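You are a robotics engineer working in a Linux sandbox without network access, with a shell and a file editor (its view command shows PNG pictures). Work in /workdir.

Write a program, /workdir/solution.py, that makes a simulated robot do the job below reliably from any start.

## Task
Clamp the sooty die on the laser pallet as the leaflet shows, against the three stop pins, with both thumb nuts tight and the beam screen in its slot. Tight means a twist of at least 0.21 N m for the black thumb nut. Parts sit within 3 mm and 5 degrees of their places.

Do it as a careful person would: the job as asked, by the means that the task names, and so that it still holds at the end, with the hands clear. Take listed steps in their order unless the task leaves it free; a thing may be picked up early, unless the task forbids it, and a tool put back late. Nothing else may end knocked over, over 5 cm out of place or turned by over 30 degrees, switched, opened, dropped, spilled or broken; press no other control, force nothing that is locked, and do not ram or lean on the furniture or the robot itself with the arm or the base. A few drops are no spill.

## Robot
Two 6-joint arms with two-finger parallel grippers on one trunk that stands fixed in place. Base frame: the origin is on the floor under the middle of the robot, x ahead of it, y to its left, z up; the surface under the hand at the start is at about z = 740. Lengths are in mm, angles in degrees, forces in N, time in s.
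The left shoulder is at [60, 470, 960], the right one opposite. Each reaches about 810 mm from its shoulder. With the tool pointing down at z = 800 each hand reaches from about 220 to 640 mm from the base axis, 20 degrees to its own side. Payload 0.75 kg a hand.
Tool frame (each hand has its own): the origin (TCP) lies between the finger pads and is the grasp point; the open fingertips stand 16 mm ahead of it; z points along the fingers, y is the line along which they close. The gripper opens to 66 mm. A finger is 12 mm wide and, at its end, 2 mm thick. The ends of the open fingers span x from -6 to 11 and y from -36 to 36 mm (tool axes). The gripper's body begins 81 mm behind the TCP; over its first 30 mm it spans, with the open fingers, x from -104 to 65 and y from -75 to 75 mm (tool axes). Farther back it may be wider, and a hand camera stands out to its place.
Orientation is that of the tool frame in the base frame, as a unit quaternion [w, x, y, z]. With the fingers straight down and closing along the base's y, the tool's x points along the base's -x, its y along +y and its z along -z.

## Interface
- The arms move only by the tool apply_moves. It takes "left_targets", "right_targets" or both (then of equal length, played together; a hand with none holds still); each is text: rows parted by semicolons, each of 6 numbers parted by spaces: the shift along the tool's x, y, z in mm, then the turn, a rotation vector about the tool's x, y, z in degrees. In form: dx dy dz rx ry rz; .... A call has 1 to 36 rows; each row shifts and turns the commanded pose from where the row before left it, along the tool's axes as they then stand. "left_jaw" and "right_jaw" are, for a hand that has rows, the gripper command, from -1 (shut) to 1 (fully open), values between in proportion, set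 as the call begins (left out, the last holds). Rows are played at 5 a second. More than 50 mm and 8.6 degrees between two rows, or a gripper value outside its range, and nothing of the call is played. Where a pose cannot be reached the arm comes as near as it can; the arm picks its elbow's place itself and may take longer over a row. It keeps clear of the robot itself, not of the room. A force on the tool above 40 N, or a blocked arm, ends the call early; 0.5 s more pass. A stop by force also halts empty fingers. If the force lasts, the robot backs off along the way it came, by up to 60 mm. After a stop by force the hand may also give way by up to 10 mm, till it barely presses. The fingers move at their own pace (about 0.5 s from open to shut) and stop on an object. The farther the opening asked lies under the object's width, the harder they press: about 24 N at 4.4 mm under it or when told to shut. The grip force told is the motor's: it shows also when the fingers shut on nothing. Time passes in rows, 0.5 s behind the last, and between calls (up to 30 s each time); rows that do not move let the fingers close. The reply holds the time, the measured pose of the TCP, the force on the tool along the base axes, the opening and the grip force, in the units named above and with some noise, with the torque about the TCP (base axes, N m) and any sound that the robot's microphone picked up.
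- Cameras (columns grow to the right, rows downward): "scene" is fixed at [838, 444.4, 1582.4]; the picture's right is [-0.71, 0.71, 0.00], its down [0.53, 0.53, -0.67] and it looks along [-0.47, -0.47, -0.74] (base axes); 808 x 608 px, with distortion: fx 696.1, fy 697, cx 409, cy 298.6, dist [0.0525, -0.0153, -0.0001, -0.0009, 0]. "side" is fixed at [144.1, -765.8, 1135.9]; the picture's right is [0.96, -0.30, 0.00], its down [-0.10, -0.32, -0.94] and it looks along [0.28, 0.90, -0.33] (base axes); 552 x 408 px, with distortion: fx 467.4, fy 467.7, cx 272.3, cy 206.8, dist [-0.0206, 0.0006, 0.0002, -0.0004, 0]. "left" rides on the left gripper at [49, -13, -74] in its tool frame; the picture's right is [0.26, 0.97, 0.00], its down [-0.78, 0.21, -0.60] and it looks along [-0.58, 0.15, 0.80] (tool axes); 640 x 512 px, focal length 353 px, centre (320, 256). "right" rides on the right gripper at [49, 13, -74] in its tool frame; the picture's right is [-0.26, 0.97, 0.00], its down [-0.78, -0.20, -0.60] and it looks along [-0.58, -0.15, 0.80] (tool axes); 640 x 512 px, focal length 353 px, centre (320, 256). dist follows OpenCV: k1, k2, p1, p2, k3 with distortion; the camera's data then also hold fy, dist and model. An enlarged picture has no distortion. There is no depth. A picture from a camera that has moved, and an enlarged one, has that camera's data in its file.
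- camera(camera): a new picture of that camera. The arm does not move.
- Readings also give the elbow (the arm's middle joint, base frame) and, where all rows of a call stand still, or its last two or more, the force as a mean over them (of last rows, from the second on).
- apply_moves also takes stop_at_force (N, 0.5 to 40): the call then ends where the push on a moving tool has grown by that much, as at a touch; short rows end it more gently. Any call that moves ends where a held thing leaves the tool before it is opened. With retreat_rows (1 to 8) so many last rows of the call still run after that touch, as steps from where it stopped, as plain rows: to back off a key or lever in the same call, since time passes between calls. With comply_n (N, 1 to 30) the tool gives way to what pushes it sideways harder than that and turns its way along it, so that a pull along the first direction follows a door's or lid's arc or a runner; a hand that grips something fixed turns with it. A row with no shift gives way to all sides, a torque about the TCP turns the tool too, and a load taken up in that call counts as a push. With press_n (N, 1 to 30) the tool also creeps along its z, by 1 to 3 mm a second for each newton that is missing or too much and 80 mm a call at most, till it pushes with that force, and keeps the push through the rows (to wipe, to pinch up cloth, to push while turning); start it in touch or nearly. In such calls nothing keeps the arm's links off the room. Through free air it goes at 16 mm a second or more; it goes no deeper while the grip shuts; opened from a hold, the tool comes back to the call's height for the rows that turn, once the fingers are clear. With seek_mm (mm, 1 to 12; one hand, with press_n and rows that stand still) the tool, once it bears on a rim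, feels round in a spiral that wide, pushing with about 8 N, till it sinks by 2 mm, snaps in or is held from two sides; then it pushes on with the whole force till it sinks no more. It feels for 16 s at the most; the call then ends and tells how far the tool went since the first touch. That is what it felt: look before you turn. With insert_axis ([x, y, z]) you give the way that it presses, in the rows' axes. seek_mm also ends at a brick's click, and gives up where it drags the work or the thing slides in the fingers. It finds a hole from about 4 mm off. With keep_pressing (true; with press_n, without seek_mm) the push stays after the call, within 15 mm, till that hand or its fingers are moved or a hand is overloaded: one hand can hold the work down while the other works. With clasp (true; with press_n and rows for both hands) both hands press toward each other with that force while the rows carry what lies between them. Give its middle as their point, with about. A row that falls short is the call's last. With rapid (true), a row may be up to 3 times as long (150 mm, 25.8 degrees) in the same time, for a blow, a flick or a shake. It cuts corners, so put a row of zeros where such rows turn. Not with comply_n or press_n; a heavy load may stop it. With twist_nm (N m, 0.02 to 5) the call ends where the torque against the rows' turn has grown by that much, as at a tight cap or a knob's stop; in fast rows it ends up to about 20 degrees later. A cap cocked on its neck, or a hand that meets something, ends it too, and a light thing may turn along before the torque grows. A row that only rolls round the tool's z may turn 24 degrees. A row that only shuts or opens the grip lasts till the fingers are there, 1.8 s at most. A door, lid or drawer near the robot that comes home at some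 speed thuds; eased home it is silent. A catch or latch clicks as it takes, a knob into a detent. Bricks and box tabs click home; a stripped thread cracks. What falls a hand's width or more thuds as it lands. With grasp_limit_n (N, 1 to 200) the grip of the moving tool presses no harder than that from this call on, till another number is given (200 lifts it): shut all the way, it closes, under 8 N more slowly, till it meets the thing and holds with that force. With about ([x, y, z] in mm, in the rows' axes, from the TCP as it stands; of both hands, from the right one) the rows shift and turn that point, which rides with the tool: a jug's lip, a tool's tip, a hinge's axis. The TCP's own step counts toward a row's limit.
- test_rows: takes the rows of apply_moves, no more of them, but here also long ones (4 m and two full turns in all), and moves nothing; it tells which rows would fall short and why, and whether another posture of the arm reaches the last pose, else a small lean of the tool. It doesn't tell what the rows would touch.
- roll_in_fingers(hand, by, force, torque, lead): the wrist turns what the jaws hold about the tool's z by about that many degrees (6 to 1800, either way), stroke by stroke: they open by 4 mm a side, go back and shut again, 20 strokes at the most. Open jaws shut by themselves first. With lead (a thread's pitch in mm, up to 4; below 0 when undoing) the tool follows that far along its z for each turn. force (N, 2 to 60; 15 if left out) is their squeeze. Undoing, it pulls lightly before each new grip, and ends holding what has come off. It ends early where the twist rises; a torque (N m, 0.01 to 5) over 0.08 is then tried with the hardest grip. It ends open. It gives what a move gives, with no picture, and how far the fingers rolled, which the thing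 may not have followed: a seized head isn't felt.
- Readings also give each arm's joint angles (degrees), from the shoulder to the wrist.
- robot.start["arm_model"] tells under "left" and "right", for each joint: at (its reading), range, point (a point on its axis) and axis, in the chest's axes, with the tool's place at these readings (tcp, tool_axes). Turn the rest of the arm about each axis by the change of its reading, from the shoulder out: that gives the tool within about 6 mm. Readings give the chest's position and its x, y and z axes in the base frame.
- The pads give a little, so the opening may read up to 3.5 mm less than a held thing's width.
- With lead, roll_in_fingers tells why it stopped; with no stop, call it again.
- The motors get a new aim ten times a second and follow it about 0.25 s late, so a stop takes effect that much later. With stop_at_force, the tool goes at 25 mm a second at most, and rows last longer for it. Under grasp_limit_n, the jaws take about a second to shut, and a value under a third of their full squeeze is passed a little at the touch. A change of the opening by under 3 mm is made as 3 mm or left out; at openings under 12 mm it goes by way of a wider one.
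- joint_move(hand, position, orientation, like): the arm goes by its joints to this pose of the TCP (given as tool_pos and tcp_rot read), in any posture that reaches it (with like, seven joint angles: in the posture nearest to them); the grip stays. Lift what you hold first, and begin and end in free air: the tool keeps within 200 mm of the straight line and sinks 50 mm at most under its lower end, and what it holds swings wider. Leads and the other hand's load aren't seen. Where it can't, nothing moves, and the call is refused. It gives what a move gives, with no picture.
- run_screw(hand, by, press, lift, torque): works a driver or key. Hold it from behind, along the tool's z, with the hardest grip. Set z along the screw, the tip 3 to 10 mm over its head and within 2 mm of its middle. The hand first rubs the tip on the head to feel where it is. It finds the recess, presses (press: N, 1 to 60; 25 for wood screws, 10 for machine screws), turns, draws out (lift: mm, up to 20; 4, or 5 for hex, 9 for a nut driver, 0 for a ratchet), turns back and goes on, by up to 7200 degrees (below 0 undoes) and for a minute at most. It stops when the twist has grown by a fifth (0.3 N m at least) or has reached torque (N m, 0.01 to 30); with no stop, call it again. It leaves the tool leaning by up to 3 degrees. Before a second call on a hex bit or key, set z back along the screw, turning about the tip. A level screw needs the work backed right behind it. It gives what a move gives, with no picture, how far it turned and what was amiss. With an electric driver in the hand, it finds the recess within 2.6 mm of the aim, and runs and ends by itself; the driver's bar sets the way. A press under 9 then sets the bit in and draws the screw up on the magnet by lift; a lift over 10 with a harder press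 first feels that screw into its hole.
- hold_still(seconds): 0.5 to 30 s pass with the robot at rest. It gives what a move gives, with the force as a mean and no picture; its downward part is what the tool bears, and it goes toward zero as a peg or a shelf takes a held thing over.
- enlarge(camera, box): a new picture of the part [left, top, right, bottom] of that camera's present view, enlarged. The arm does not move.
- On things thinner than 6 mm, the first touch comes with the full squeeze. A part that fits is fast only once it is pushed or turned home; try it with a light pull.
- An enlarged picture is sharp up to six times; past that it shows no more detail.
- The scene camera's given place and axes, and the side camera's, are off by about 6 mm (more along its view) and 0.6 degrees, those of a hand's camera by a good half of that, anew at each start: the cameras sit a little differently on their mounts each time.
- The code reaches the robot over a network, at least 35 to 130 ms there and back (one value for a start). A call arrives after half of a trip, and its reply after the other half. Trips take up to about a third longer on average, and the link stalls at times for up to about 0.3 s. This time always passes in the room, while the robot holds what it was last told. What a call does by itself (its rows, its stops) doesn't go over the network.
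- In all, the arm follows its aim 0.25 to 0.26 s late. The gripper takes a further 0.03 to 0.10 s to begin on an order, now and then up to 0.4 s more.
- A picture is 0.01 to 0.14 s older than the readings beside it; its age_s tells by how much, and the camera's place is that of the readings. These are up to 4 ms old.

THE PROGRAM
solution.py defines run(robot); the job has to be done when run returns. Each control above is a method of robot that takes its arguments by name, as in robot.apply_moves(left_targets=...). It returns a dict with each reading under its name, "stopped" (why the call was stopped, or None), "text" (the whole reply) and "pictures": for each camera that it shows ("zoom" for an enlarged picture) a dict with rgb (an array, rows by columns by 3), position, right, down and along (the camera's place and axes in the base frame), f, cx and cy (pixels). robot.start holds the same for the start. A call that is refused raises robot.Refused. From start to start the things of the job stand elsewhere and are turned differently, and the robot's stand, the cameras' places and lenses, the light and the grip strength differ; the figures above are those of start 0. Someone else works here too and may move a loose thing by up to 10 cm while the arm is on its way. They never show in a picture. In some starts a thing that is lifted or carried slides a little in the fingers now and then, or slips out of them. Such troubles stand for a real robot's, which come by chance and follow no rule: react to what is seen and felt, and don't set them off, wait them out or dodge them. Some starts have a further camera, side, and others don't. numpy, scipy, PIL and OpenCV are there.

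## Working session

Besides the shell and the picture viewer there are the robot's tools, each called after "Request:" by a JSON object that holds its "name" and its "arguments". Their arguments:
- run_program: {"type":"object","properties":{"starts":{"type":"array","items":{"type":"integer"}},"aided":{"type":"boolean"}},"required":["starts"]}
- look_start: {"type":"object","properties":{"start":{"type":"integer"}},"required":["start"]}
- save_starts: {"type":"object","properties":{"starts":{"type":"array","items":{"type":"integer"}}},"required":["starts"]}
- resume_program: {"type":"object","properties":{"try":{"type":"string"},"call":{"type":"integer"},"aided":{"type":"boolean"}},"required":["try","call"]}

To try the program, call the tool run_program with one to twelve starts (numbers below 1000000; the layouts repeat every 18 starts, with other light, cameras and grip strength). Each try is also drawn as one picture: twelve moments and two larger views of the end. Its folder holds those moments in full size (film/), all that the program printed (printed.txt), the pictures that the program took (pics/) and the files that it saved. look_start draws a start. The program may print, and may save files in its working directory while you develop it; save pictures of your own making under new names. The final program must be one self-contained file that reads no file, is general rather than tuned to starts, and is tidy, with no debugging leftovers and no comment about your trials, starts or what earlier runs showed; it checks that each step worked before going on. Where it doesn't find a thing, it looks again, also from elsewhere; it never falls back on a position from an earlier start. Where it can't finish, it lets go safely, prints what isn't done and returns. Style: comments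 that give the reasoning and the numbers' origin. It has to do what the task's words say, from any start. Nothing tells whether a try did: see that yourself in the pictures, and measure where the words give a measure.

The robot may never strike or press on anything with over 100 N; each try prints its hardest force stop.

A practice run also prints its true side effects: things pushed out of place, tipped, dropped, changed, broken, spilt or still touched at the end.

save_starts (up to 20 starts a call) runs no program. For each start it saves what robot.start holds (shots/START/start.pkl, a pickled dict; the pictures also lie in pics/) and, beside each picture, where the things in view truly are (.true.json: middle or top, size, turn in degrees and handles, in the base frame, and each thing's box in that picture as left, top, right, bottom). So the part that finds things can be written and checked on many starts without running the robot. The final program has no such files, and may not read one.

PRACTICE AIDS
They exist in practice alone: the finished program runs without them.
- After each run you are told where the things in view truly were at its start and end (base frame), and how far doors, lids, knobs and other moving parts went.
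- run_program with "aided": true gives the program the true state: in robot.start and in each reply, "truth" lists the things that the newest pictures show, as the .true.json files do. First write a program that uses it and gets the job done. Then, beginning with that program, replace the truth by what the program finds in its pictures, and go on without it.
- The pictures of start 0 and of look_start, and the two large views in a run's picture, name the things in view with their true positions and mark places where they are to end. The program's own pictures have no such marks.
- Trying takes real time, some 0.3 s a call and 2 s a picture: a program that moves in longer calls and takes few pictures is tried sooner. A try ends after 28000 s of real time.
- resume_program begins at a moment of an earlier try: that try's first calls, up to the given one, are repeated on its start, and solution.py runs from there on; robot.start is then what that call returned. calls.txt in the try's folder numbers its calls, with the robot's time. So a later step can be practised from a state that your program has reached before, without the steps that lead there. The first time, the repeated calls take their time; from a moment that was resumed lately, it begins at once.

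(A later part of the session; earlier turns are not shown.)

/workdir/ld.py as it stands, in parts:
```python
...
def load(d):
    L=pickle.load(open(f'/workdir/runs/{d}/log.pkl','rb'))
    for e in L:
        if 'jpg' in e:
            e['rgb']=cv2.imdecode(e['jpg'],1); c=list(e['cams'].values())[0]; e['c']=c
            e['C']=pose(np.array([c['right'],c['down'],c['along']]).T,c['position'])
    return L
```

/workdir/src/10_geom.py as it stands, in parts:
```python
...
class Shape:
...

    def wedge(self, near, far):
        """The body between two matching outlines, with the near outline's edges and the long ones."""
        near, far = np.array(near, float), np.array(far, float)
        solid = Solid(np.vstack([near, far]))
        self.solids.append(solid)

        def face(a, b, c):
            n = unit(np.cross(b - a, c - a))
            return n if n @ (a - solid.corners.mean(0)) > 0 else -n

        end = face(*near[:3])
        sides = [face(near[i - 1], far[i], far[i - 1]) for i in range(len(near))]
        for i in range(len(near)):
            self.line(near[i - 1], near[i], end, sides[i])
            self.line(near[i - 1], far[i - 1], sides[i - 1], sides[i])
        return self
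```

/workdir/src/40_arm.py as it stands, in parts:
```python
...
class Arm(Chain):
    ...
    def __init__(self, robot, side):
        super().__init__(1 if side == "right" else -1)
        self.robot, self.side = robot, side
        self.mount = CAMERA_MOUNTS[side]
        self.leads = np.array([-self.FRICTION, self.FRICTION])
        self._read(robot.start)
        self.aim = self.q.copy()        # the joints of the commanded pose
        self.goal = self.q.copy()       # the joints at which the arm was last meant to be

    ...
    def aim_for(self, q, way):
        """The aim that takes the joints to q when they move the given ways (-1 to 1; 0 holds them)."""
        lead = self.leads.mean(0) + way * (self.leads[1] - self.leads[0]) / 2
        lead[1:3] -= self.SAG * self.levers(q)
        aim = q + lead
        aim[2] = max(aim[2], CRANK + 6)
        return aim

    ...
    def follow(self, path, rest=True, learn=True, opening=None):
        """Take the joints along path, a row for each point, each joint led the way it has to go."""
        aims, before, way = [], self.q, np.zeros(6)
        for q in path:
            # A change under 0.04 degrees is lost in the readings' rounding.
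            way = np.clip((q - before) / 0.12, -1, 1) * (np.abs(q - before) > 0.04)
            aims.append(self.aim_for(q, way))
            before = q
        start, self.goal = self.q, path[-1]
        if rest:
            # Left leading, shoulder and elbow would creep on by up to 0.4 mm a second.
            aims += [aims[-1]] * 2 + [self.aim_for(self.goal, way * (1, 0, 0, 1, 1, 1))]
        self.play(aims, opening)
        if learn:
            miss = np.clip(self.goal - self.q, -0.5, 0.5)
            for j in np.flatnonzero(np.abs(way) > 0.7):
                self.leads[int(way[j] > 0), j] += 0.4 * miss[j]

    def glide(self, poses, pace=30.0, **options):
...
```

```bash
cd /workdir; cat exp/e4.py; cat dv.py dv2.py ld.py mont.py
```

```text
def down(yaw=0,tilt=0,az=0): return rot_z(az)@rot_y(-tilt)@rot_z(-az)@rot_z(yaw)@rot_y(180)
def setup(robot):
    tr=robot.start['truth']; P=np.array([t for t in tr if t['name']=='laser pallet'][0]['centre']); P[2]=772
    arms={h:Arm(robot,h) for h in('left','right')}
    for a in arms.values(): a.base=shift(*-P)
    for a in arms.values():
        T=pose(down(0),[300,-a.sign*400,1000]); q=a.inverse(T); a.follow(list(np.linspace(a.q,q,10)[1:]))
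        qq=Rotation.from_matrix(T[:3,:3]).as_quat()
        r=robot.joint_move(hand=a.side,position=[float(x) for x in T[:3,3]],orientation=[float(x) for x in qq[[3,0,1,2]]]); a._read(r); note('joint_move',q-a.q,'was',a.aim-q); a.aim=q; a.goal=q
    return arms,P,tr
def swing(a,T):
    q=a.joints_for(T); n=int(np.abs(q-a.goal).max()/7)+2
    a.follow(list(np.linspace(a.goal,q,n+1)[1:]))
def calib(a):
    az=heading(-a.base[:3,3]-a.shoulder)
    for k,(yaw,tilt,z) in enumerate([(0,10,170),(-70,20,140),(70,5,150),(0,30,130)]):
        R=down(az+yaw,tilt,az); ray=R@a.mount[:3,:3]@[0,-.38,1]; swing(a,pose(R,ray/ray[2]*(z+70)-R@a.mount[:3,3]))
        if k==0: a.find_fingers(); a.grip(66)
        a.calibrate(a.look())
def measure(a,kind,T,doubt,tag,others=()):
    v=a.look(); a.calibrate(v,[(kind.shape,T)]); z=a.look(T[:3,3],3.2*kind.half.max())
    f=locate([z,v],kind.shape,T,doubt,others); note('measure',tag,f.share,f.count,step_between(T,f.pose),np.sqrt(np.diag(f.spread))); snap(tag,z,[(kind.shape,f.pose)]); snap(tag,v,[(kind.shape,f.pose),(FIXTURE,np.eye(4))],[(kind.shape,f.pose)]*0); return f.pose
def in_hand(a,kind,H,tag):
    z=a.look((a.tool@H)[:3,3],3.2*kind.half.max()); T=a.tool
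    f=locate([z],kind.shape,T@H,(2,2,2,3,3,3)); H2=inv(T)@f.pose; note('in hand',tag,f.share,f.count,step_between(H,H2),'pos',H2[:3,3],np.sqrt(np.diag(f.spread)),'w',a.opening); snap(tag,z,[(kind.shape,f.pose)]); return H2
def state(a,tag): note(tag,'tool',a.tool[:3,3],'goal',a.true_pose(a.goal)[:3,3],'F',a.force,'w',a.opening)
def pick(a,kind,T,G,w):
    """G(T): tool pose"""
    a.grip(w+20); swing(a,shift(z=110)@G(T)); a.glide([shift(z=55)@G(T)])
    T=measure(a,kind,T,(2,2,1,1,1,2),'before')
    a.glide([shift(z=30)@G(T)]); a.settle(shift(z=30)@G(T),(0,0,10),1.0)
    a.glide([G(T)],pace=6); a.settle(G(T),(0,0,10),0.7)
    T=measure(a,kind,T,(1,1,1,1,1,2),'at'); a.settle(G(T),(0,0,10),0.7)
    state(a,'pre'); a.grip(0); state(a,'shut'); a.grip(0); state(a,'shut'); H=in_hand(a,kind,inv(a.tool)@T,'shut')
    a.glide([shift(z=30)@G(T)],pace=8,rest=False); a.glide([shift(z=110)@G(T)]); state(a,'up')
    return in_hand(a,kind,H,'lifted')
def place(a,kind,H,S,depth,off=(0,0)):
    swing(a,shift(z=100)@S@inv(H)); a.glide([shift(z=depth+8)@S@inv(H)],pace=15)
    foot=apply(H,(0,0,-kind.half[2]))
    v=a.look(); a.calibrate(v,[(kind.shape,a.tool@H)]); snap('hover',v,[(FIXTURE,np.eye(4))],[(kind.shape,a.tool@H)]); H=in_hand(a,kind,H,'hover')
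    if kind.round:
        T=a.tool@H; S=pose(shortest_turn(T[:3,2],UP)@T[:3,:3],S[:3,3])
    G=shift(*off)@S@inv(H)
    a.settle(shift(z=depth+3)@G,foot,0.4,1.0,0.5,12)
    for z in np.arange(depth+1,-9,-2.):
        a.follow([a.joints_for(shift(z=z)@G)],rest=False,learn=False); note('down',z,apply(a.tool,foot)-apply(S,(0,0,-kind.half[2])),a.force)
    H=in_hand(a,kind,H,'pressed'); note('seat',step_between(S,a.tool@H))
    a.follow([a.q],learn=False); state(a,'relaxed'); a.grip(a.opening+10); state(a,'open')
    a.glide([shift(z=45)@a.tool],pace=8); T=measure(a,kind,S,(1,1,2,2,2,2),'placed')
    a.glide([shift(z=60)@a.tool])
def run(robot):
    arms,P,tr=setup(robot); a=arms['left']; calib(a)
    def things(n): return [pose(rot_z(t['yaw']),np.array(t['centre'])-P) for t in tr if t['name']==n and t['tilt']==0]
    for T,hole,tilt,depth,off in zip(things('stop pin'),[(32.3,24),(32.3,-24),(0,50.3)],(15,25,5),(0,6,10),((0,0),(.8,.8),(0,0))):
        yaw=-90 if hole[0]==0 else -50
        azp=heading(T[:3,3]+P-a.shoulder)
        G=lambda T:pose(down(azp,tilt,azp),T[:3,3]+[0,0,9])@shift(-3,0,-depth)
        H=pick(a,PIN,T,G,16)
        S=pose(down(yaw,tilt,yaw))@H; S=pose(shortest_turn(S[:3,2],UP)@S[:3,:3],(*hole,7))
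        place(a,PIN,H,S,12,off)
    for T,y,depth in zip(things('rest bar'),(-24,24),(8,12)):
        T=T@pose(rot_z(90)); azp=heading(T[:3,3]+P-a.shoulder)
        if abs(wrap(heading(T[:3,0])-azp))>90: T=T@pose(rot_z(180))
        G=lambda T:T@pose(down(0,20,0),(-6,0,4))@shift(-3,0,-depth)
        H=pick(a,BAR,T,G,12); place(a,BAR,H,shift(0,y,5.5),5)
    note('leads',a.leads)
exec(open('/workdir/ld.py').read())
import glob,os
_rowf=row
for f in sorted(glob.glob('/workdir/src/*.py')): exec(open(f).read())
from scipy.spatial import cKDTree
exec(open('/workdir/dv2.py').read())
def mkview(e):
    p=dict(e['c']); p['rgb']=e['rgb']; return View(p)
def draw(view,items,others=(),k=1,im=None):
    if im is None: im=cv2.resize(view.rgb[:,:,::-1],None,fx=k,fy=k,interpolation=cv2.INTER_CUBIC).copy()
    for sh,T in items:
        pts,n=visible_edges(view,sh,T,others)
        if not len(pts): continue
        px=view.project(pts); o,_=edge_peaks(view,px,n,3); good=np.abs(o).min(1)<1
        for u,g in zip(px,good): cv2.circle(im,tuple(np.rint((u+.5)*k-.5).astype(int).tolist()),1 if k>1 else 0,(0,255,0) if g else (255,0,255),-1)
    return im
def bundle(factory,params,free,obs,iters=3,doubt=(3,3,3,2,2,2),reaches=(4,2,2),prior=1.0,R=3,gate=1.5):
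    """obs: list of [views, T, others]; refines params and poses"""
    params=dict(params)
    for it in range(iters):
        sh=factory(**params); shs=[factory(**{**params,k:params[k]+0.02}) for k in free]
        H=np.eye(len(free))/prior**2; g=np.zeros(len(free)); rs=[]
        for o in obs:
            views,T,others=o[:3]; dbt=o[3] if len(o)>3 else doubt
            f=fit_edges(views,sh,T,dbt,others,reaches=reaches); o[1]=T=f.pose; A=[];B=[];r=[]
            for v in views:
                pts,n=visible_edges(v,sh,T,others)
                if len(pts)<5: continue
                px=v.project(pts); off,st=edge_peaks(v,px,n,R); k=np.abs(off).argmin(1); off=off[np.arange(len(k)),k]; ok=np.abs(off)<gate
                pts,n,px,off=pts[ok],n[ok],px[ok],off[ok]
                if len(pts)<5: continue
                eye=apply(inv(T),v.camera[:3,3]); loc=apply(inv(T),pts); cols=[]
                for s2 in shs:
                    p2,_=s2.outline(eye); dd,j=cKDTree(p2).query(loc); cols.append(((v.project(apply(T,p2[j]))-px)*n).sum(1)/0.02*(dd<0.06))
                A.append(np.einsum('ni,nij->nj',n,pixel_jacobian(v,pts,T))); B.append(np.array(cols).T); r.append(off)
            if not A: continue
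            A,B,r=np.vstack(A),np.vstack(B),np.concatenate(r); w=1/np.sqrt(1+(r/(gate/4))**2)/np.sqrt(8)/.5; rs.append(r)
            A,B,r=A*w[:,None],B*w[:,None],r*w; Hi=np.linalg.inv(A.T@A+np.diag(np.array(dbt,float)**-2))
            H+=B.T@B-B.T@A@Hi@A.T@B; g+=B.T@r-B.T@A@Hi@A.T@r
        d=np.linalg.solve(H,g)
        for k,x in zip(free,d): params[k]+=x
        r=np.concatenate(rs)
    print('rms %.3f n %d'%(r.std(),len(r)),{k:round(float(params[k]),2) for k in free})
    print('sd',np.sqrt(np.diag(np.linalg.inv(H))).round(2))
    return params
MN={'left':pose(rot_vec([-31.06,-24.0,72.35]),[49,-13,-74]),'right':pose(rot_vec([-25.72,-33.28,100.83]),[49,13,-74])}
exec(open('/workdir/exp/base.py').read())
from mont import mont
np.set_printoptions(precision=2,suppress=True,linewidth=200)
def load(d):
    L=pickle.load(open(f'/workdir/runs/{d}/log.pkl','rb'))
    for e in L:
        if 'jpg' in e:
            e['rgb']=cv2.imdecode(e['jpg'],1); c=list(e['cams'].values())[0]; e['c']=c
            e['C']=pose(np.array([c['right'],c['down'],c['along']]).T,c['position'])
    return L
import cv2,glob,numpy as np,sys
def mont(files,out='pics/m.png',cols=3,w=600,h=None):
    ims=[]
    for x in files:
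        im=cv2.imread(x) if isinstance(x,str) else x
        hh=h or int(w*0.8); k=min(w/im.shape[1],hh/im.shape[0])
        im=cv2.resize(im,None,fx=k,fy=k,interpolation=cv2.INTER_AREA)[:hh,:w]
        c=np.zeros((hh,w,3),np.uint8); c[:im.shape[0],:im.shape[1]]=im
        if isinstance(x,str): cv2.putText(c,x.split('/')[-1][:-4],(4,16),0,0.55,(0,255,255),1)
        ims.append(c)
    while len(ims)%cols: ims.append(ims[0]*0)
    cv2.imwrite(out,np.vstack([np.hstack(ims[i:i+cols]) for i in range(0,len(ims),cols)]))
if __name__=='__main__': mont(sys.argv[3:],cols=int(sys.argv[1]),w=int(sys.argv[2]))
```

View /workdir/start0/pics/000_scene.png

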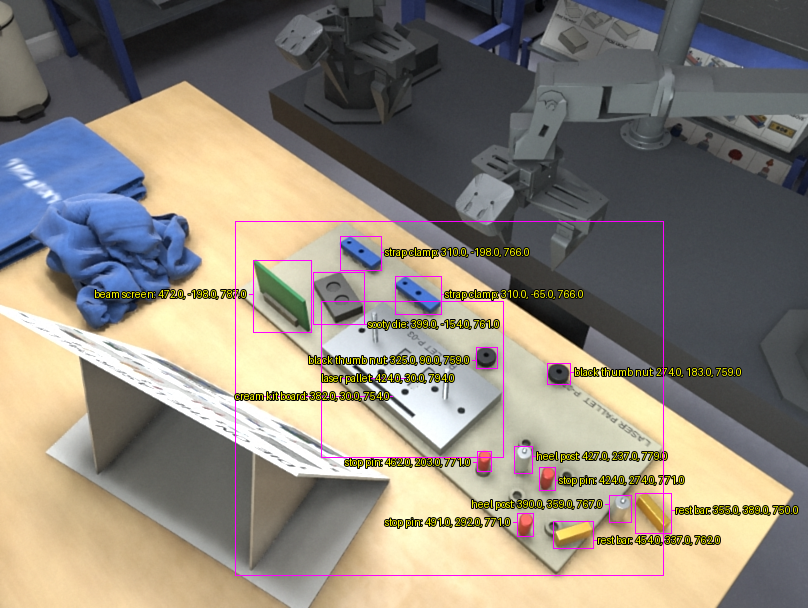

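```bash
cd /workdir; ls runs runs/008_start0 | head -80; tail -40 runs/008_start0/printed.txt; tail -5 runs/008_start0/calls.txt; cat all_truth.txt | head -60
```

```text
runs:
002_start10
003_start0
004_start0
004_start13
004_start5
005_start0
005_start11
005_start12
005_start13
005_start7
005_start8
006_start0
006_start5
007_start5
008_start0
008_start3

runs/008_start0:
calls.txt
film
film.png
pics
printed.txt
s001_before.jpg
s002_before.jpg
s003_at.jpg
s004_at.jpg
s005_shut.jpg
s006_lifted.jpg
s007_hover.jpg
s008_hover.jpg
s009_pressed.jpg
s010_placed.jpg
s011_placed.jpg
s012_before.jpg
s013_before.jpg
s014_at.jpg
s015_at.jpg
s016_shut.jpg
s017_lifted.jpg
s018_hover.jpg
s019_hover.jpg
s020_pressed.jpg
s021_placed.jpg
s022_placed.jpg
s023_before.jpg
s024_before.jpg
s025_at.jpg
s026_at.jpg
s027_shut.jpg
s028_lifted.jpg
s029_hover.jpg
s030_hover.jpg
s031_pressed.jpg
s032_placed.jpg
s033_placed.jpg
s034_before.jpg
s035_before.jpg
s036_at.jpg
s037_at.jpg
s038_shut.jpg
s039_lifted.jpg
s040_hover.jpg
s041_hover.jpg
s042_pressed.jpg
s043_placed.jpg
s044_placed.jpg
s045_before.jpg
s046_before.jpg
s047_at.jpg
s048_at.jpg
s049_shut.jpg
s050_lifted.jpg
s051_hover.jpg
s052_hover.jpg
s053_pressed.jpg
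s054_placed.jpg
s055_placed.jpg
solution.py
   481 calibrate left 0.71 206 [-0.28 -0.02  0.47  0.    0.04  0.14]
   483 measure at 0.93 461 [-0.28  0.01  0.29  0.35 -0.81 -0.06] [0.11 0.03 0.11 0.11 0.13 0.07]
   483 snap 47 at
   483 snap 48 at
   483 settle left [-0.27 -0.85 -0.41] 0.82 [-0.67  0.05  0.08  1.16  0.28 -1.62]
   485 settle left [0.32 0.18 0.78] 0.06 [ 0.    0.11  0.09  0.23 -0.18 -0.26]
   485 pre tool [-66.95 365.82  -4.22] goal [-67.28 365.65  -5.  ] F [-1.  -0.1 -1. ] w 32.30
   487 shut tool [-66.85 365.94  -4.21] goal [-67.28 365.65  -5.  ] F [ 0.15  0.54 -0.24] w 11.30
   489 shut tool [-66.75 365.95  -4.12] goal [-67.28 365.65  -5.  ] F [-0.03  0.16 -0.01] w 11.30
   491 in hand shut 0.89 119 [-0.    0.48  0.39 -0.32  0.09  0.07] pos [-1.54  0.1  18.42] [0.16 0.06 0.16 0.23 0.16 0.14] w 11.30
   491 snap 49 shut
   495 up tool [-67.91 365.9  107.29] goal [-67.28 365.65 105.  ] F [-0.6 -0.7 -1.2] w 11.30
   497 in hand lifted 0.94 126 [ 0.02 -0.03  0.02  0.26 -0.02 -0.17] pos [-1.57  0.06 18.4 ] [0.15 0.05 0.15 0.22 0.16 0.13] w 11.30
   497 snap 50 lifted
   510 calibrate left 0.66 121 [ 0.34  0.38  0.35 -0.18 -0.06 -0.11]
   510 snap 51 hover
   511 in hand hover 0.83 115 [-0.14 -0.18 -0.05  0.23 -0.03 -0.46] pos [-1.42 -0.12 18.4 ] [0.16 0.06 0.17 0.25 0.17 0.14] w 11.30
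   511 snap 52 hover
   511 settle left [0.13 1.07 5.11] 0.58 [-0.06  0.47  0.18  0.14 -0.93  0.47]
   514 settle left [-1.    0.7  -0.63] 0.22 [-0.01  0.04 -0.18 -0.12 -0.03 -0.08]
   515 settle left [-0.32 -0.   -0.06] 0.33 [ 0.06  0.05 -0.06 -0.27  0.07 -0.02]
   516 down 6.00 [ 0.1  -0.73  6.97] [ 0.3 -0.8  2. ]
   517 down 4.00 [ 0.62 -0.    4.37] [-0.9  1.1  2.6]
   518 down 2.00 [ 0.62 -0.    4.27] [ 0.5 -0.2  3.7]
   520 down 0.00 [-0.25 -0.82  0.75] [ 0.  -0.4  3.2]
   521 down -2.00 [-0.15 -0.83  0.25] [ 0.6 -1.5  4.8]
   522 down -4.00 [ 0.05 -0.6   0.14] [-1.3 -0.3  7.9]
   524 down -6.00 [ 0.51 -0.8   0.16] [-1.1  2.   7.6]
   525 down -8.00 [ 0.87 -1.07 -0.04] [-4.2  4.4 10.7]
   527 in hand pressed 0.69 93 [ 0.94  0.62 -0.59  0.21  0.84  0.73] pos [-2.1   0.49 19.27] [0.38 0.08 0.28 0.34 0.26 0.18] w 11.30
   527 snap 53 pressed
   527 seat [ 2.12  0.11 -1.1   0.28  0.59  0.4 ]
   531 relaxed tool [-7.11 22.93 22.4 ] goal [-6.5  23.66 21.76] F [-2.57  2.3   1.33] w 11.30
   533 open tool [-6.91 22.93 22.6 ] goal [-6.5  23.66 21.76] F [-1.7   2.01  0.05] w 21.20
   537 calibrate left 0.68 324 [-0.07  0.37 -0.    0.22  0.01 -0.05]
   538 measure placed 0.64 241 [ 1.33 -0.25  1.19  0.01 -2.39  0.14] [0.16 0.05 0.36 0.17 0.21 0.1 ]
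   538 snap 54 placed
   538 snap 55 placed
   540 leads [[-0.18 -1.64 -0.61 -0.06 -0.05 -0.28]
 [ 0.05  0.42  0.08  0.13  0.14 -0.04]]
254 326.4 s apply_moves
255 328.8 s apply_moves
256 328.9 s camera
257 329.1 s enlarge
258 331.4 s apply_moves
START 0 ['scene', 'right', 'left', 'side'] [ 838.   444.4 1582.4] [328.5, 133.0, 1018.8] [317.5, -156.7, 1072.7]
    beam screen [472, -198, 787] -90.0 0 [752.0, 822.0]
    black thumb nut [274, 183, 759] -128.0 0 [752.0, 767.0]
    black thumb nut [325, 90, 759] -14.0 0 [752.0, 767.0]
    cream kit board [382, 30, 754] -90.0 0 [740.0, 768.0]
    heel post [390, 359, 767] 8.0 0 [740.0, 793.0]
    heel post [427, 237, 779] -55.0 0 [752.0, 805.0]
    laser pallet [424, 30, 794] -90.0 0 [752.0, 835.0]
    rest bar [355, 389, 750] 165.0 0 [740.0, 761.0]
    rest bar [454, 337, 762] -117.0 0 [752.0, 773.0]
    sooty die [399, -154, 761] 73.0 0 [752.0, 770.0]
    stop pin [424, 274, 771] -54.0 0 [752.0, 790.0]
    stop pin [462, 203, 771] -90.0 0 [752.0, 790.0]
    stop pin [491, 292, 771] -36.0 0 [752.0, 790.0]
    strap clamp [310, -198, 766] -90.0 0 [760.0, 772.0]
    strap clamp [310, -65, 766] -90.0 0 [760.0, 772.0]
START 1 ['scene', 'right', 'left', 'side'] [-187.  -372.8 1343.4] [344.3, 237.5, 1020.8] [283.1, -63.7, 1061.9]
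    beam screen [522, -148, 787] -90.0 0 [752.0, 822.0]
    black thumb nut [337, 108, 759] 51.0 0 [752.0, 767.0]
    black thumb nut [399, 234, 759] -154.0 0 [752.0, 767.0]
    cream kit board [432, 80, 754] -90.0 0 [740.0, 768.0]
    heel post [423, 357, 779] 89.0 0 [752.0, 805.0]
    heel post [497, 452, 767] 1.0 0 [740.0, 793.0]
    laser pallet [474, 80, 794] -90.0 0 [752.0, 835.0]
    pallet leaflet [710, 108, 873] -92.0 0 [740.0, 1005.0]
    rest bar [372, 378, 762] -118.0 0 [752.0, 773.0]
    rest bar [426, 309, 762] 175.0 0 [752.0, 773.0]
    sooty die [446, -100, 761] 149.0 0 [752.0, 770.0]
    stop pin [461, 268, 771] -35.0 0 [752.0, 790.0]
    stop pin [483, 396, 771] -93.0 0 [752.0, 790.0]
    stop pin [552, 440, 759] 62.0 0 [740.0, 778.0]
    strap clamp [360, -148, 766] -90.0 0 [760.0, 772.0]
    strap clamp [360, -15, 766] -90.0 0 [760.0, 772.0]
START 2 ['scene', 'right', 'left', 'side'] [ 209.6  661.2 1467.7] [342.2, 91.2, 1033.7] [317.2, -158.0, 1076.6]
    beam screen [522, -248, 787] -90.0 0 [752.0, 822.0]
    black thumb nut [316, 115, 759] 59.0 0 [752.0, 767.0]
    black thumb nut [319, 4, 759] -96.0 0 [752.0, 767.0]
    cream kit board [432, -20, 754] -90.0 0 [740.0, 768.0]
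    heel post [453, 316, 767] -160.0 0 [740.0, 793.0]
    heel post [547, 357, 767] -130.0 0 [740.0, 793.0]
    laser pallet [474, -20, 794] -90.0 0 [752.0, 835.0]
    rest bar [355, 327, 746] 9.0 90 [740.0, 752.0]
    rest bar [426, 192, 762] 158.0 0 [752.0, 773.0]
    sooty die [439, -269, 761] 20.0 0 [752.0, 770.0]
    stop pin [503, 345, 759] 63.0 0 [740.0, 778.0]
    stop pin [531, 133, 771] 6.0 0 [752.0, 790.0]
    stop pin [555, 249, 759] 136.0 0 [740.0, 778.0]
    strap clamp [360, -248, 766] -90.0 0 [760.0, 772.0]
    strap clamp [360, -115, 766] -90.0 0 [760.0, 772.0]
START 3 ['scene', 'right', 'left', 'side'] [  30.1 -263.6 1606.4] [354.0, 223.3, 1063.0] [348.6, -61.3, 994.6]
    beam screen [472, -148, 787] -90.0 0 [752.0, 822.0]
    black thumb nut [271, 218, 759] -18.0 0 [752.0, 767.0]
    black thumb nut [313, 136, 759] 113.0 0 [752.0, 767.0]
    cream kit board [382, 80, 754] -90.0 0 [740.0, 768.0]
    heel post [421, 458, 767] 159.0 0 [740.0, 793.0]
    heel post [454, 291, 779] -37.0 0 [752.0, 805.0]
    laser pallet [424, 80, 794] -90.0 0 [752.0, 835.0]
    pallet leaflet [694, -20, 873] -99.0 0 [740.0, 1005.0]
    rest bar [368, 456, 750] 142.0 0 [740.0, 761.0]
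    rest bar [370, 337, 762] -13.0 0 [752.0, 773.0]
```

```bash
cd /workdir; python - <<'E'
import re
s=open('src/40_arm.py').read()
s=s.replace("""        self.leads = np.array([-self.FRICTION, self.FRICTION])
""","""        self.band, self.bias = self.FRICTION.copy(), np.zeros(6)
""")
s=s.replace("""        lead = self.leads.mean(0) + way * (self.leads[1] - self.leads[0]) / 2
""","""        lead = self.bias + way * self.band
""")
s=s.replace("""            miss = np.clip(self.goal - self.q, -0.5, 0.5)
            for j in np.flatnonzero(np.abs(way) > 0.7):
                self.leads[int(way[j] > 0), j] += 0.4 * miss[j]
""","""            # With the wrist nearly straight, its two rolls can't be told apart.
            telling = (np.abs(way) > 0.7) & ((abs(self.q[4]) > 20) | (np.arange(6) < 3))
            miss = np.clip(self.goal - self.q, -0.6, 0.6) * telling
            self.bias = np.clip(self.bias + 0.3 * miss, -2 * self.FRICTION, 2 * self.FRICTION)
            self.band = np.clip(self.band + 0.15 * miss * way, 0.6 * self.FRICTION, 1.4 * self.FRICTION)
""")
open('src/40_arm.py','w').write(s)
s=open('src/10_geom.py').read()
i=s.index("\n    def wedge"); open('src/10_geom.py','w').write(s[:i])
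E
tail -3 src/10_geom.py; grep -n "settle" runs/008_start3/printed.txt | awk -F'settle' '{print $2}' | sed -n 60,110p; python - <<'E'
import pickle
s=pickle.load(open('/workdir/shots/0/start.pkl','rb')); print(s.keys()); print(s['text'][:1500])
E
```

```text
        points, tangents = np.vstack(points), np.vstack(tangents)
        seen = ~self.hides(points, eye, -0.12)
        return points[seen], tangents[seen]
 left [1.   0.44 1.66] 0.21 [ 0.03  0.13  0.12  0.22 -0.19 -0.2 ]
 left [ 1.12 -0.79 -0.87] 0.19 [-0.   -0.21  0.2   0.04  0.18 -0.11]
 left [ 0.71 -0.6  -1.57] 0.18 [-0.01 -0.2   0.03  0.03  0.33 -0.1 ]
 left [-0.18  0.14 -1.2 ] 0.33 [ 0.02 -0.15  0.02 -0.06  0.02  0.37]
 left [ 0.42 -0.2  -1.87] 0.18 [ 0.   -0.16 -0.12  0.01  0.43  0.1 ]
 left [ 0.16  0.15 -0.97] 0.10 [-0.01 -0.15  0.07  0.08  0.01 -0.06]
 left [ 0.52  0.91 -0.44] 0.25 [ 0.11 -0.17  0.11  0.26 -0.05 -0.35]
 left [ 1.98 -1.2   1.41] 0.42 [ 0.07  0.18  0.25 -0.65  0.11  0.73]
 left [-0.97  0.71 -0.87] 0.49 [-0.1  -0.23  0.07  0.13 -0.39 -0.14]
 left [ 1.81 -1.1   0.8 ] 0.36 [-0.12  0.03  0.18  0.15  0.08 -0.3 ]
 left [-1.14  0.56 -0.37] 0.43 [ 0.21  0.02 -0.03 -0.75 -0.04  1.08]
 left [ 1.18 -0.53  0.58] 0.36 [ 0.06  0.07  0.12 -0.21  0.13  0.55]
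 left [ 0.07 -0.46  0.17] 0.30 [ 0.03  0.11 -0.11 -0.04  0.26  0.22]
 left [ 0.97 -0.57 -0.1 ] 0.08 [-0.03 -0.1   0.19 -0.17 -0.    0.19]
 left [-0.16 -0.03 -0.53] 0.32 [ 0.05 -0.06 -0.09  0.28  0.22  0.04]
 left [-0.13  0.16 -0.85] 0.70 [ 0.36 -0.16  0.33 -1.99  0.02  2.39]
 left [-1.64  0.69  2.84] 1.26 [-0.32 -0.17  1.07  0.2  -2.16 -0.1 ]
 left [-0.55 -0.94 -0.49] 0.24 [-0.06  0.01 -0.14 -0.05  0.33 -0.11]
 left [ 1.02 -1.03  1.22] 0.13 [ 0.03 -0.06  0.37 -0.08 -0.17  0.21]
 left [ 0.    0.83 -0.62] 0.15 [ 0.05 -0.04 -0.05  0.   -0.06  0.01]
 left [ 1.06 -0.77  1.85] 0.20 [ 0.01  0.07  0.23  0.06 -0.12 -0.01]
 left [-0.93  0.65 -0.94] 0.27 [-0.02 -0.03 -0.09 -0.09 -0.09 -0.11]
 left [0.24 0.2  0.02] 0.13 [-0.02 -0.04  0.08  0.14 -0.12 -0.11]
 left [-2.16 -0.88 -3.11] 0.32 [-0.13 -0.39 -0.3  -0.43  0.35  0.52]
 left [ 1.21  0.37 -0.47] 0.28 [ 0.07 -0.08  0.03 -0.09  0.29  0.07]
 left [-0.25  0.58 -0.11] 0.25 [ 0.07 -0.08  0.11  0.18 -0.25 -0.16]
 left [ 2.66 -0.13  2.65] 0.28 [-0.05  0.25  0.48  0.6  -0.38 -0.63]
 left [ 3.1  -0.39  2.63] 0.43 [ 0.05  0.24  0.39  0.09 -0.22 -0.07]
 left [ 3.18 -0.45  2.44] 0.68 [ 0.11  0.3   0.19 -0.32  0.1   0.16]
 left [ 1.69 -0.23  2.63] 0.18 [ 0.01  0.32  0.26  0.27 -0.34 -0.35]
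 left [ 1.44 -0.06  2.52] 0.40 [ 0.11  0.36  0.09 -0.08 -0.21  0.25]
 left [ 1.56 -0.06  2.48] 0.40 [-0.06  0.42  0.07  0.32 -0.01 -0.48]
 left [ 1.34 -0.07  2.47] 0.44 [-0.03  0.45 -0.02  0.16  0.04 -0.13]
 left [ 1.64 -0.07  2.57] 0.44 [-0.02  0.45  0.03  0.16  0.03 -0.29]
 left [ 1.63 -0.79  2.12] 0.63 [-0.36  0.42  0.09  0.66  0.23 -0.91]
 left [1.44 0.03 2.38] 0.37 [ 0.1   0.37  0.04 -0.07 -0.1   0.1 ]
 left [1.56 0.04 2.39] 0.32 [ 0.06  0.35  0.1   0.08 -0.13 -0.25]
 left [ 1.48 -0.02  2.39] 0.41 [-0.01  0.31  0.23  0.36 -0.29 -0.09]
 left [1.7  0.05 2.25] 0.42 [ 0.15  0.25  0.2  -0.05 -0.3   0.35]
 left [2.   0.25 2.4 ] 0.42 [ 0.05  0.34  0.18  0.23 -0.12 -0.06]
 left [1.91 0.14 2.45] 0.32 [ 0.17  0.28  0.21 -0.05 -0.29  0.1 ]
 left [2.1  0.13 2.3 ] 0.40 [ 0.04  0.33  0.15  0.16 -0.04 -0.31]
 left [-3.16  2.56 -2.38] 0.74 [ 0.04  0.05 -0.47 -0.54 -0.14  0.47]
 left [-0.83 -0.31 -4.72] 0.43 [ 0.06 -0.55  0.07 -0.38  0.35  0.05]
 left [-0.87 -0.19 -4.4 ] 0.11 [-0.14 -0.47 -0.14  0.4   0.46 -0.58]
 left [-1.07  1.64 -2.16] 0.37 [ 0.04 -0.13 -0.19 -0.07 -0.04  0.02]
 left [-0.67  1.4  -2.04] 0.30 [ 0.09 -0.06 -0.32 -0.05  0.25 -0.23]
 left [-1.37  1.32 -1.31] 0.51 [-0.13 -0.12 -0.04  0.2  -0.39 -0.39]
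 left [-1.58  0.2  -1.44] 0.18 [-0.08 -0.02 -0.25 -0.09  0.15  0.  ]
 left [-1.22  0.72 -0.94] 0.45 [-0.08 -0.13  0.1  -0.08 -0.43  0.09]
 left [-1.91  1.07 -2.17] 0.32 [-0.04 -0.05 -0.34 -0.12  0.12  0.06]
dict_keys(['stopped', 'text', 't', 'left_tool_pos', 'left_tcp_rot', 'left_wrist_force', 'left_torque', 'left_gripper_width', 'left_gripper_force', 'left_joint angles', 'left_elbow', 'right_tool_pos', 'right_tcp_rot', 'right_wrist_force', 'right_torque', 'right_gripper_width', 'right_gripper_force', 'right_joint angles', 'right_elbow', 'chest position', 'chest axes', 'pictures', 'arm_model'])
t: 0.0
left_tool_pos: [328.5, 133.0, 1018.8]
left_tcp_rot: [-0.003, 0.0, 1.0, 0.005]
left_wrist_force: [0.2, 0.3, -0.1]
left_torque: [-0.02, -0.01, 0.0]
left_gripper_width: 65.9
left_gripper_force: 0.1
left_joint angles: [51.5, 14.7, 0.0, 78.4, 0.0, 87.6, 51.4]
left_elbow: [143.0, 365.2, 1234.9]
right_tool_pos: [317.5, -156.7, 1072.7]
right_tcp_rot: [-0.004, -0.001, 1.0, -0.005]
right_wrist_force: [-0.7, -0.4, -0.2]
right_torque: [-0.01, -0.02, -0.02]
right_gripper_width: 65.9
right_gripper_force: 0.1
right_joint angles: [50.6, 9.6, 0.0, 75.3, 0.0, 95.8, 50.5]
right_elbow: [129.0, -386.2, 1246.1]
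chest position: [-0.1, -0.0, 959.8]
chest axes: [[1.0, 0.0004, 0.0], [-0.0004, 1.0, 0.0], [0.0, 0.0, 1.0]]
```

```bash
cd /workdir; grep -n -B2 -A40 "snap 46" runs/008_start3/printed.txt | cut -c1-150 | sed -n '1,8p;14,24p;34,42p'; python mont.py 2 640 runs/008_start3/s047*.jpg runs/008_start3/s048*.jpg
```

```text
248-   501 measure before 0.76 359 [ 0.32 -0.5   0.59 -0.34  1.13  0.13] [0.11 0.03 0.18 0.12 0.16 0.07]
249-   501 snap 45 before
250:   501 snap 46 before
251-   502 settle left [-2.16 -0.88 -3.11] 0.32 [-0.13 -0.39 -0.3  -0.43  0.35  0.52]
252-   504 settle left [ 1.21  0.37 -0.47] 0.28 [ 0.07 -0.08  0.03 -0.09  0.29  0.07]
253-   505 settle left [-0.25  0.58 -0.11] 0.25 [ 0.07 -0.08  0.11  0.18 -0.25 -0.16]
254-   508 settle left [ 2.66 -0.13  2.65] 0.28 [-0.05  0.25  0.48  0.6  -0.38 -0.63]
255-   511 settle left [ 3.1  -0.39  2.63] 0.43 [ 0.05  0.24  0.39  0.09 -0.22 -0.07]
261-   529 settle left [ 1.64 -0.07  2.57] 0.44 [-0.02  0.45  0.03  0.16  0.03 -0.29]
262-   533 calibrate left 0.77 460 [ 0.23  0.09  0.35 -0.06 -0.01  0.09]
263-   535 measure at 0.95 473 [-0.09  0.33 -0.08  0.17 -0.53 -0.1 ] [0.11 0.02 0.11 0.11 0.13 0.06]
264-   535 snap 47 at
265-   536 snap 48 at
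266-   536 settle left [ 1.63 -0.79  2.12] 0.63 [-0.36  0.42  0.09  0.66  0.23 -0.91]
267-   539 settle left [1.44 0.03 2.38] 0.37 [ 0.1   0.37  0.04 -0.07 -0.1   0.1 ]
268-   542 settle left [1.56 0.04 2.39] 0.32 [ 0.06  0.35  0.1   0.08 -0.13 -0.25]
269-   545 settle left [ 1.48 -0.02  2.39] 0.41 [-0.01  0.31  0.23  0.36 -0.29 -0.09]
270-   548 settle left [1.7  0.05 2.25] 0.42 [ 0.15  0.25  0.2  -0.05 -0.3   0.35]
271-   550 settle left [2.   0.25 2.4 ] 0.42 [ 0.05  0.34  0.18  0.23 -0.12 -0.06]
281-   574 snap 50 lifted
282-   588 calibrate left 0.68 55 [ 0.52  0.85  0.36 -0.1  -0.08 -0.24]
283-   588 snap 51 hover
284-   591 in hand hover 0.78 98 [-0.22  0.02  0.12 -0.5  -0.12  0.23] pos [-0.16 -0.   18.36] [0.19 0.09 0.25 0.32 0.22 0.17] w 11.10
285-   591 snap 52 hover
286-   591 settle left [-3.16  2.56 -2.38] 0.74 [ 0.04  0.05 -0.47 -0.54 -0.14  0.47]
287-   594 settle left [-0.83 -0.31 -4.72] 0.43 [ 0.06 -0.55  0.07 -0.38  0.35  0.05]
288-   597 settle left [-0.87 -0.19 -4.4 ] 0.11 [-0.14 -0.47 -0.14  0.4   0.46 -0.58]
289-   601 settle left [-1.07  1.64 -2.16] 0.37 [ 0.04 -0.13 -0.19 -0.07 -0.04  0.02]
```

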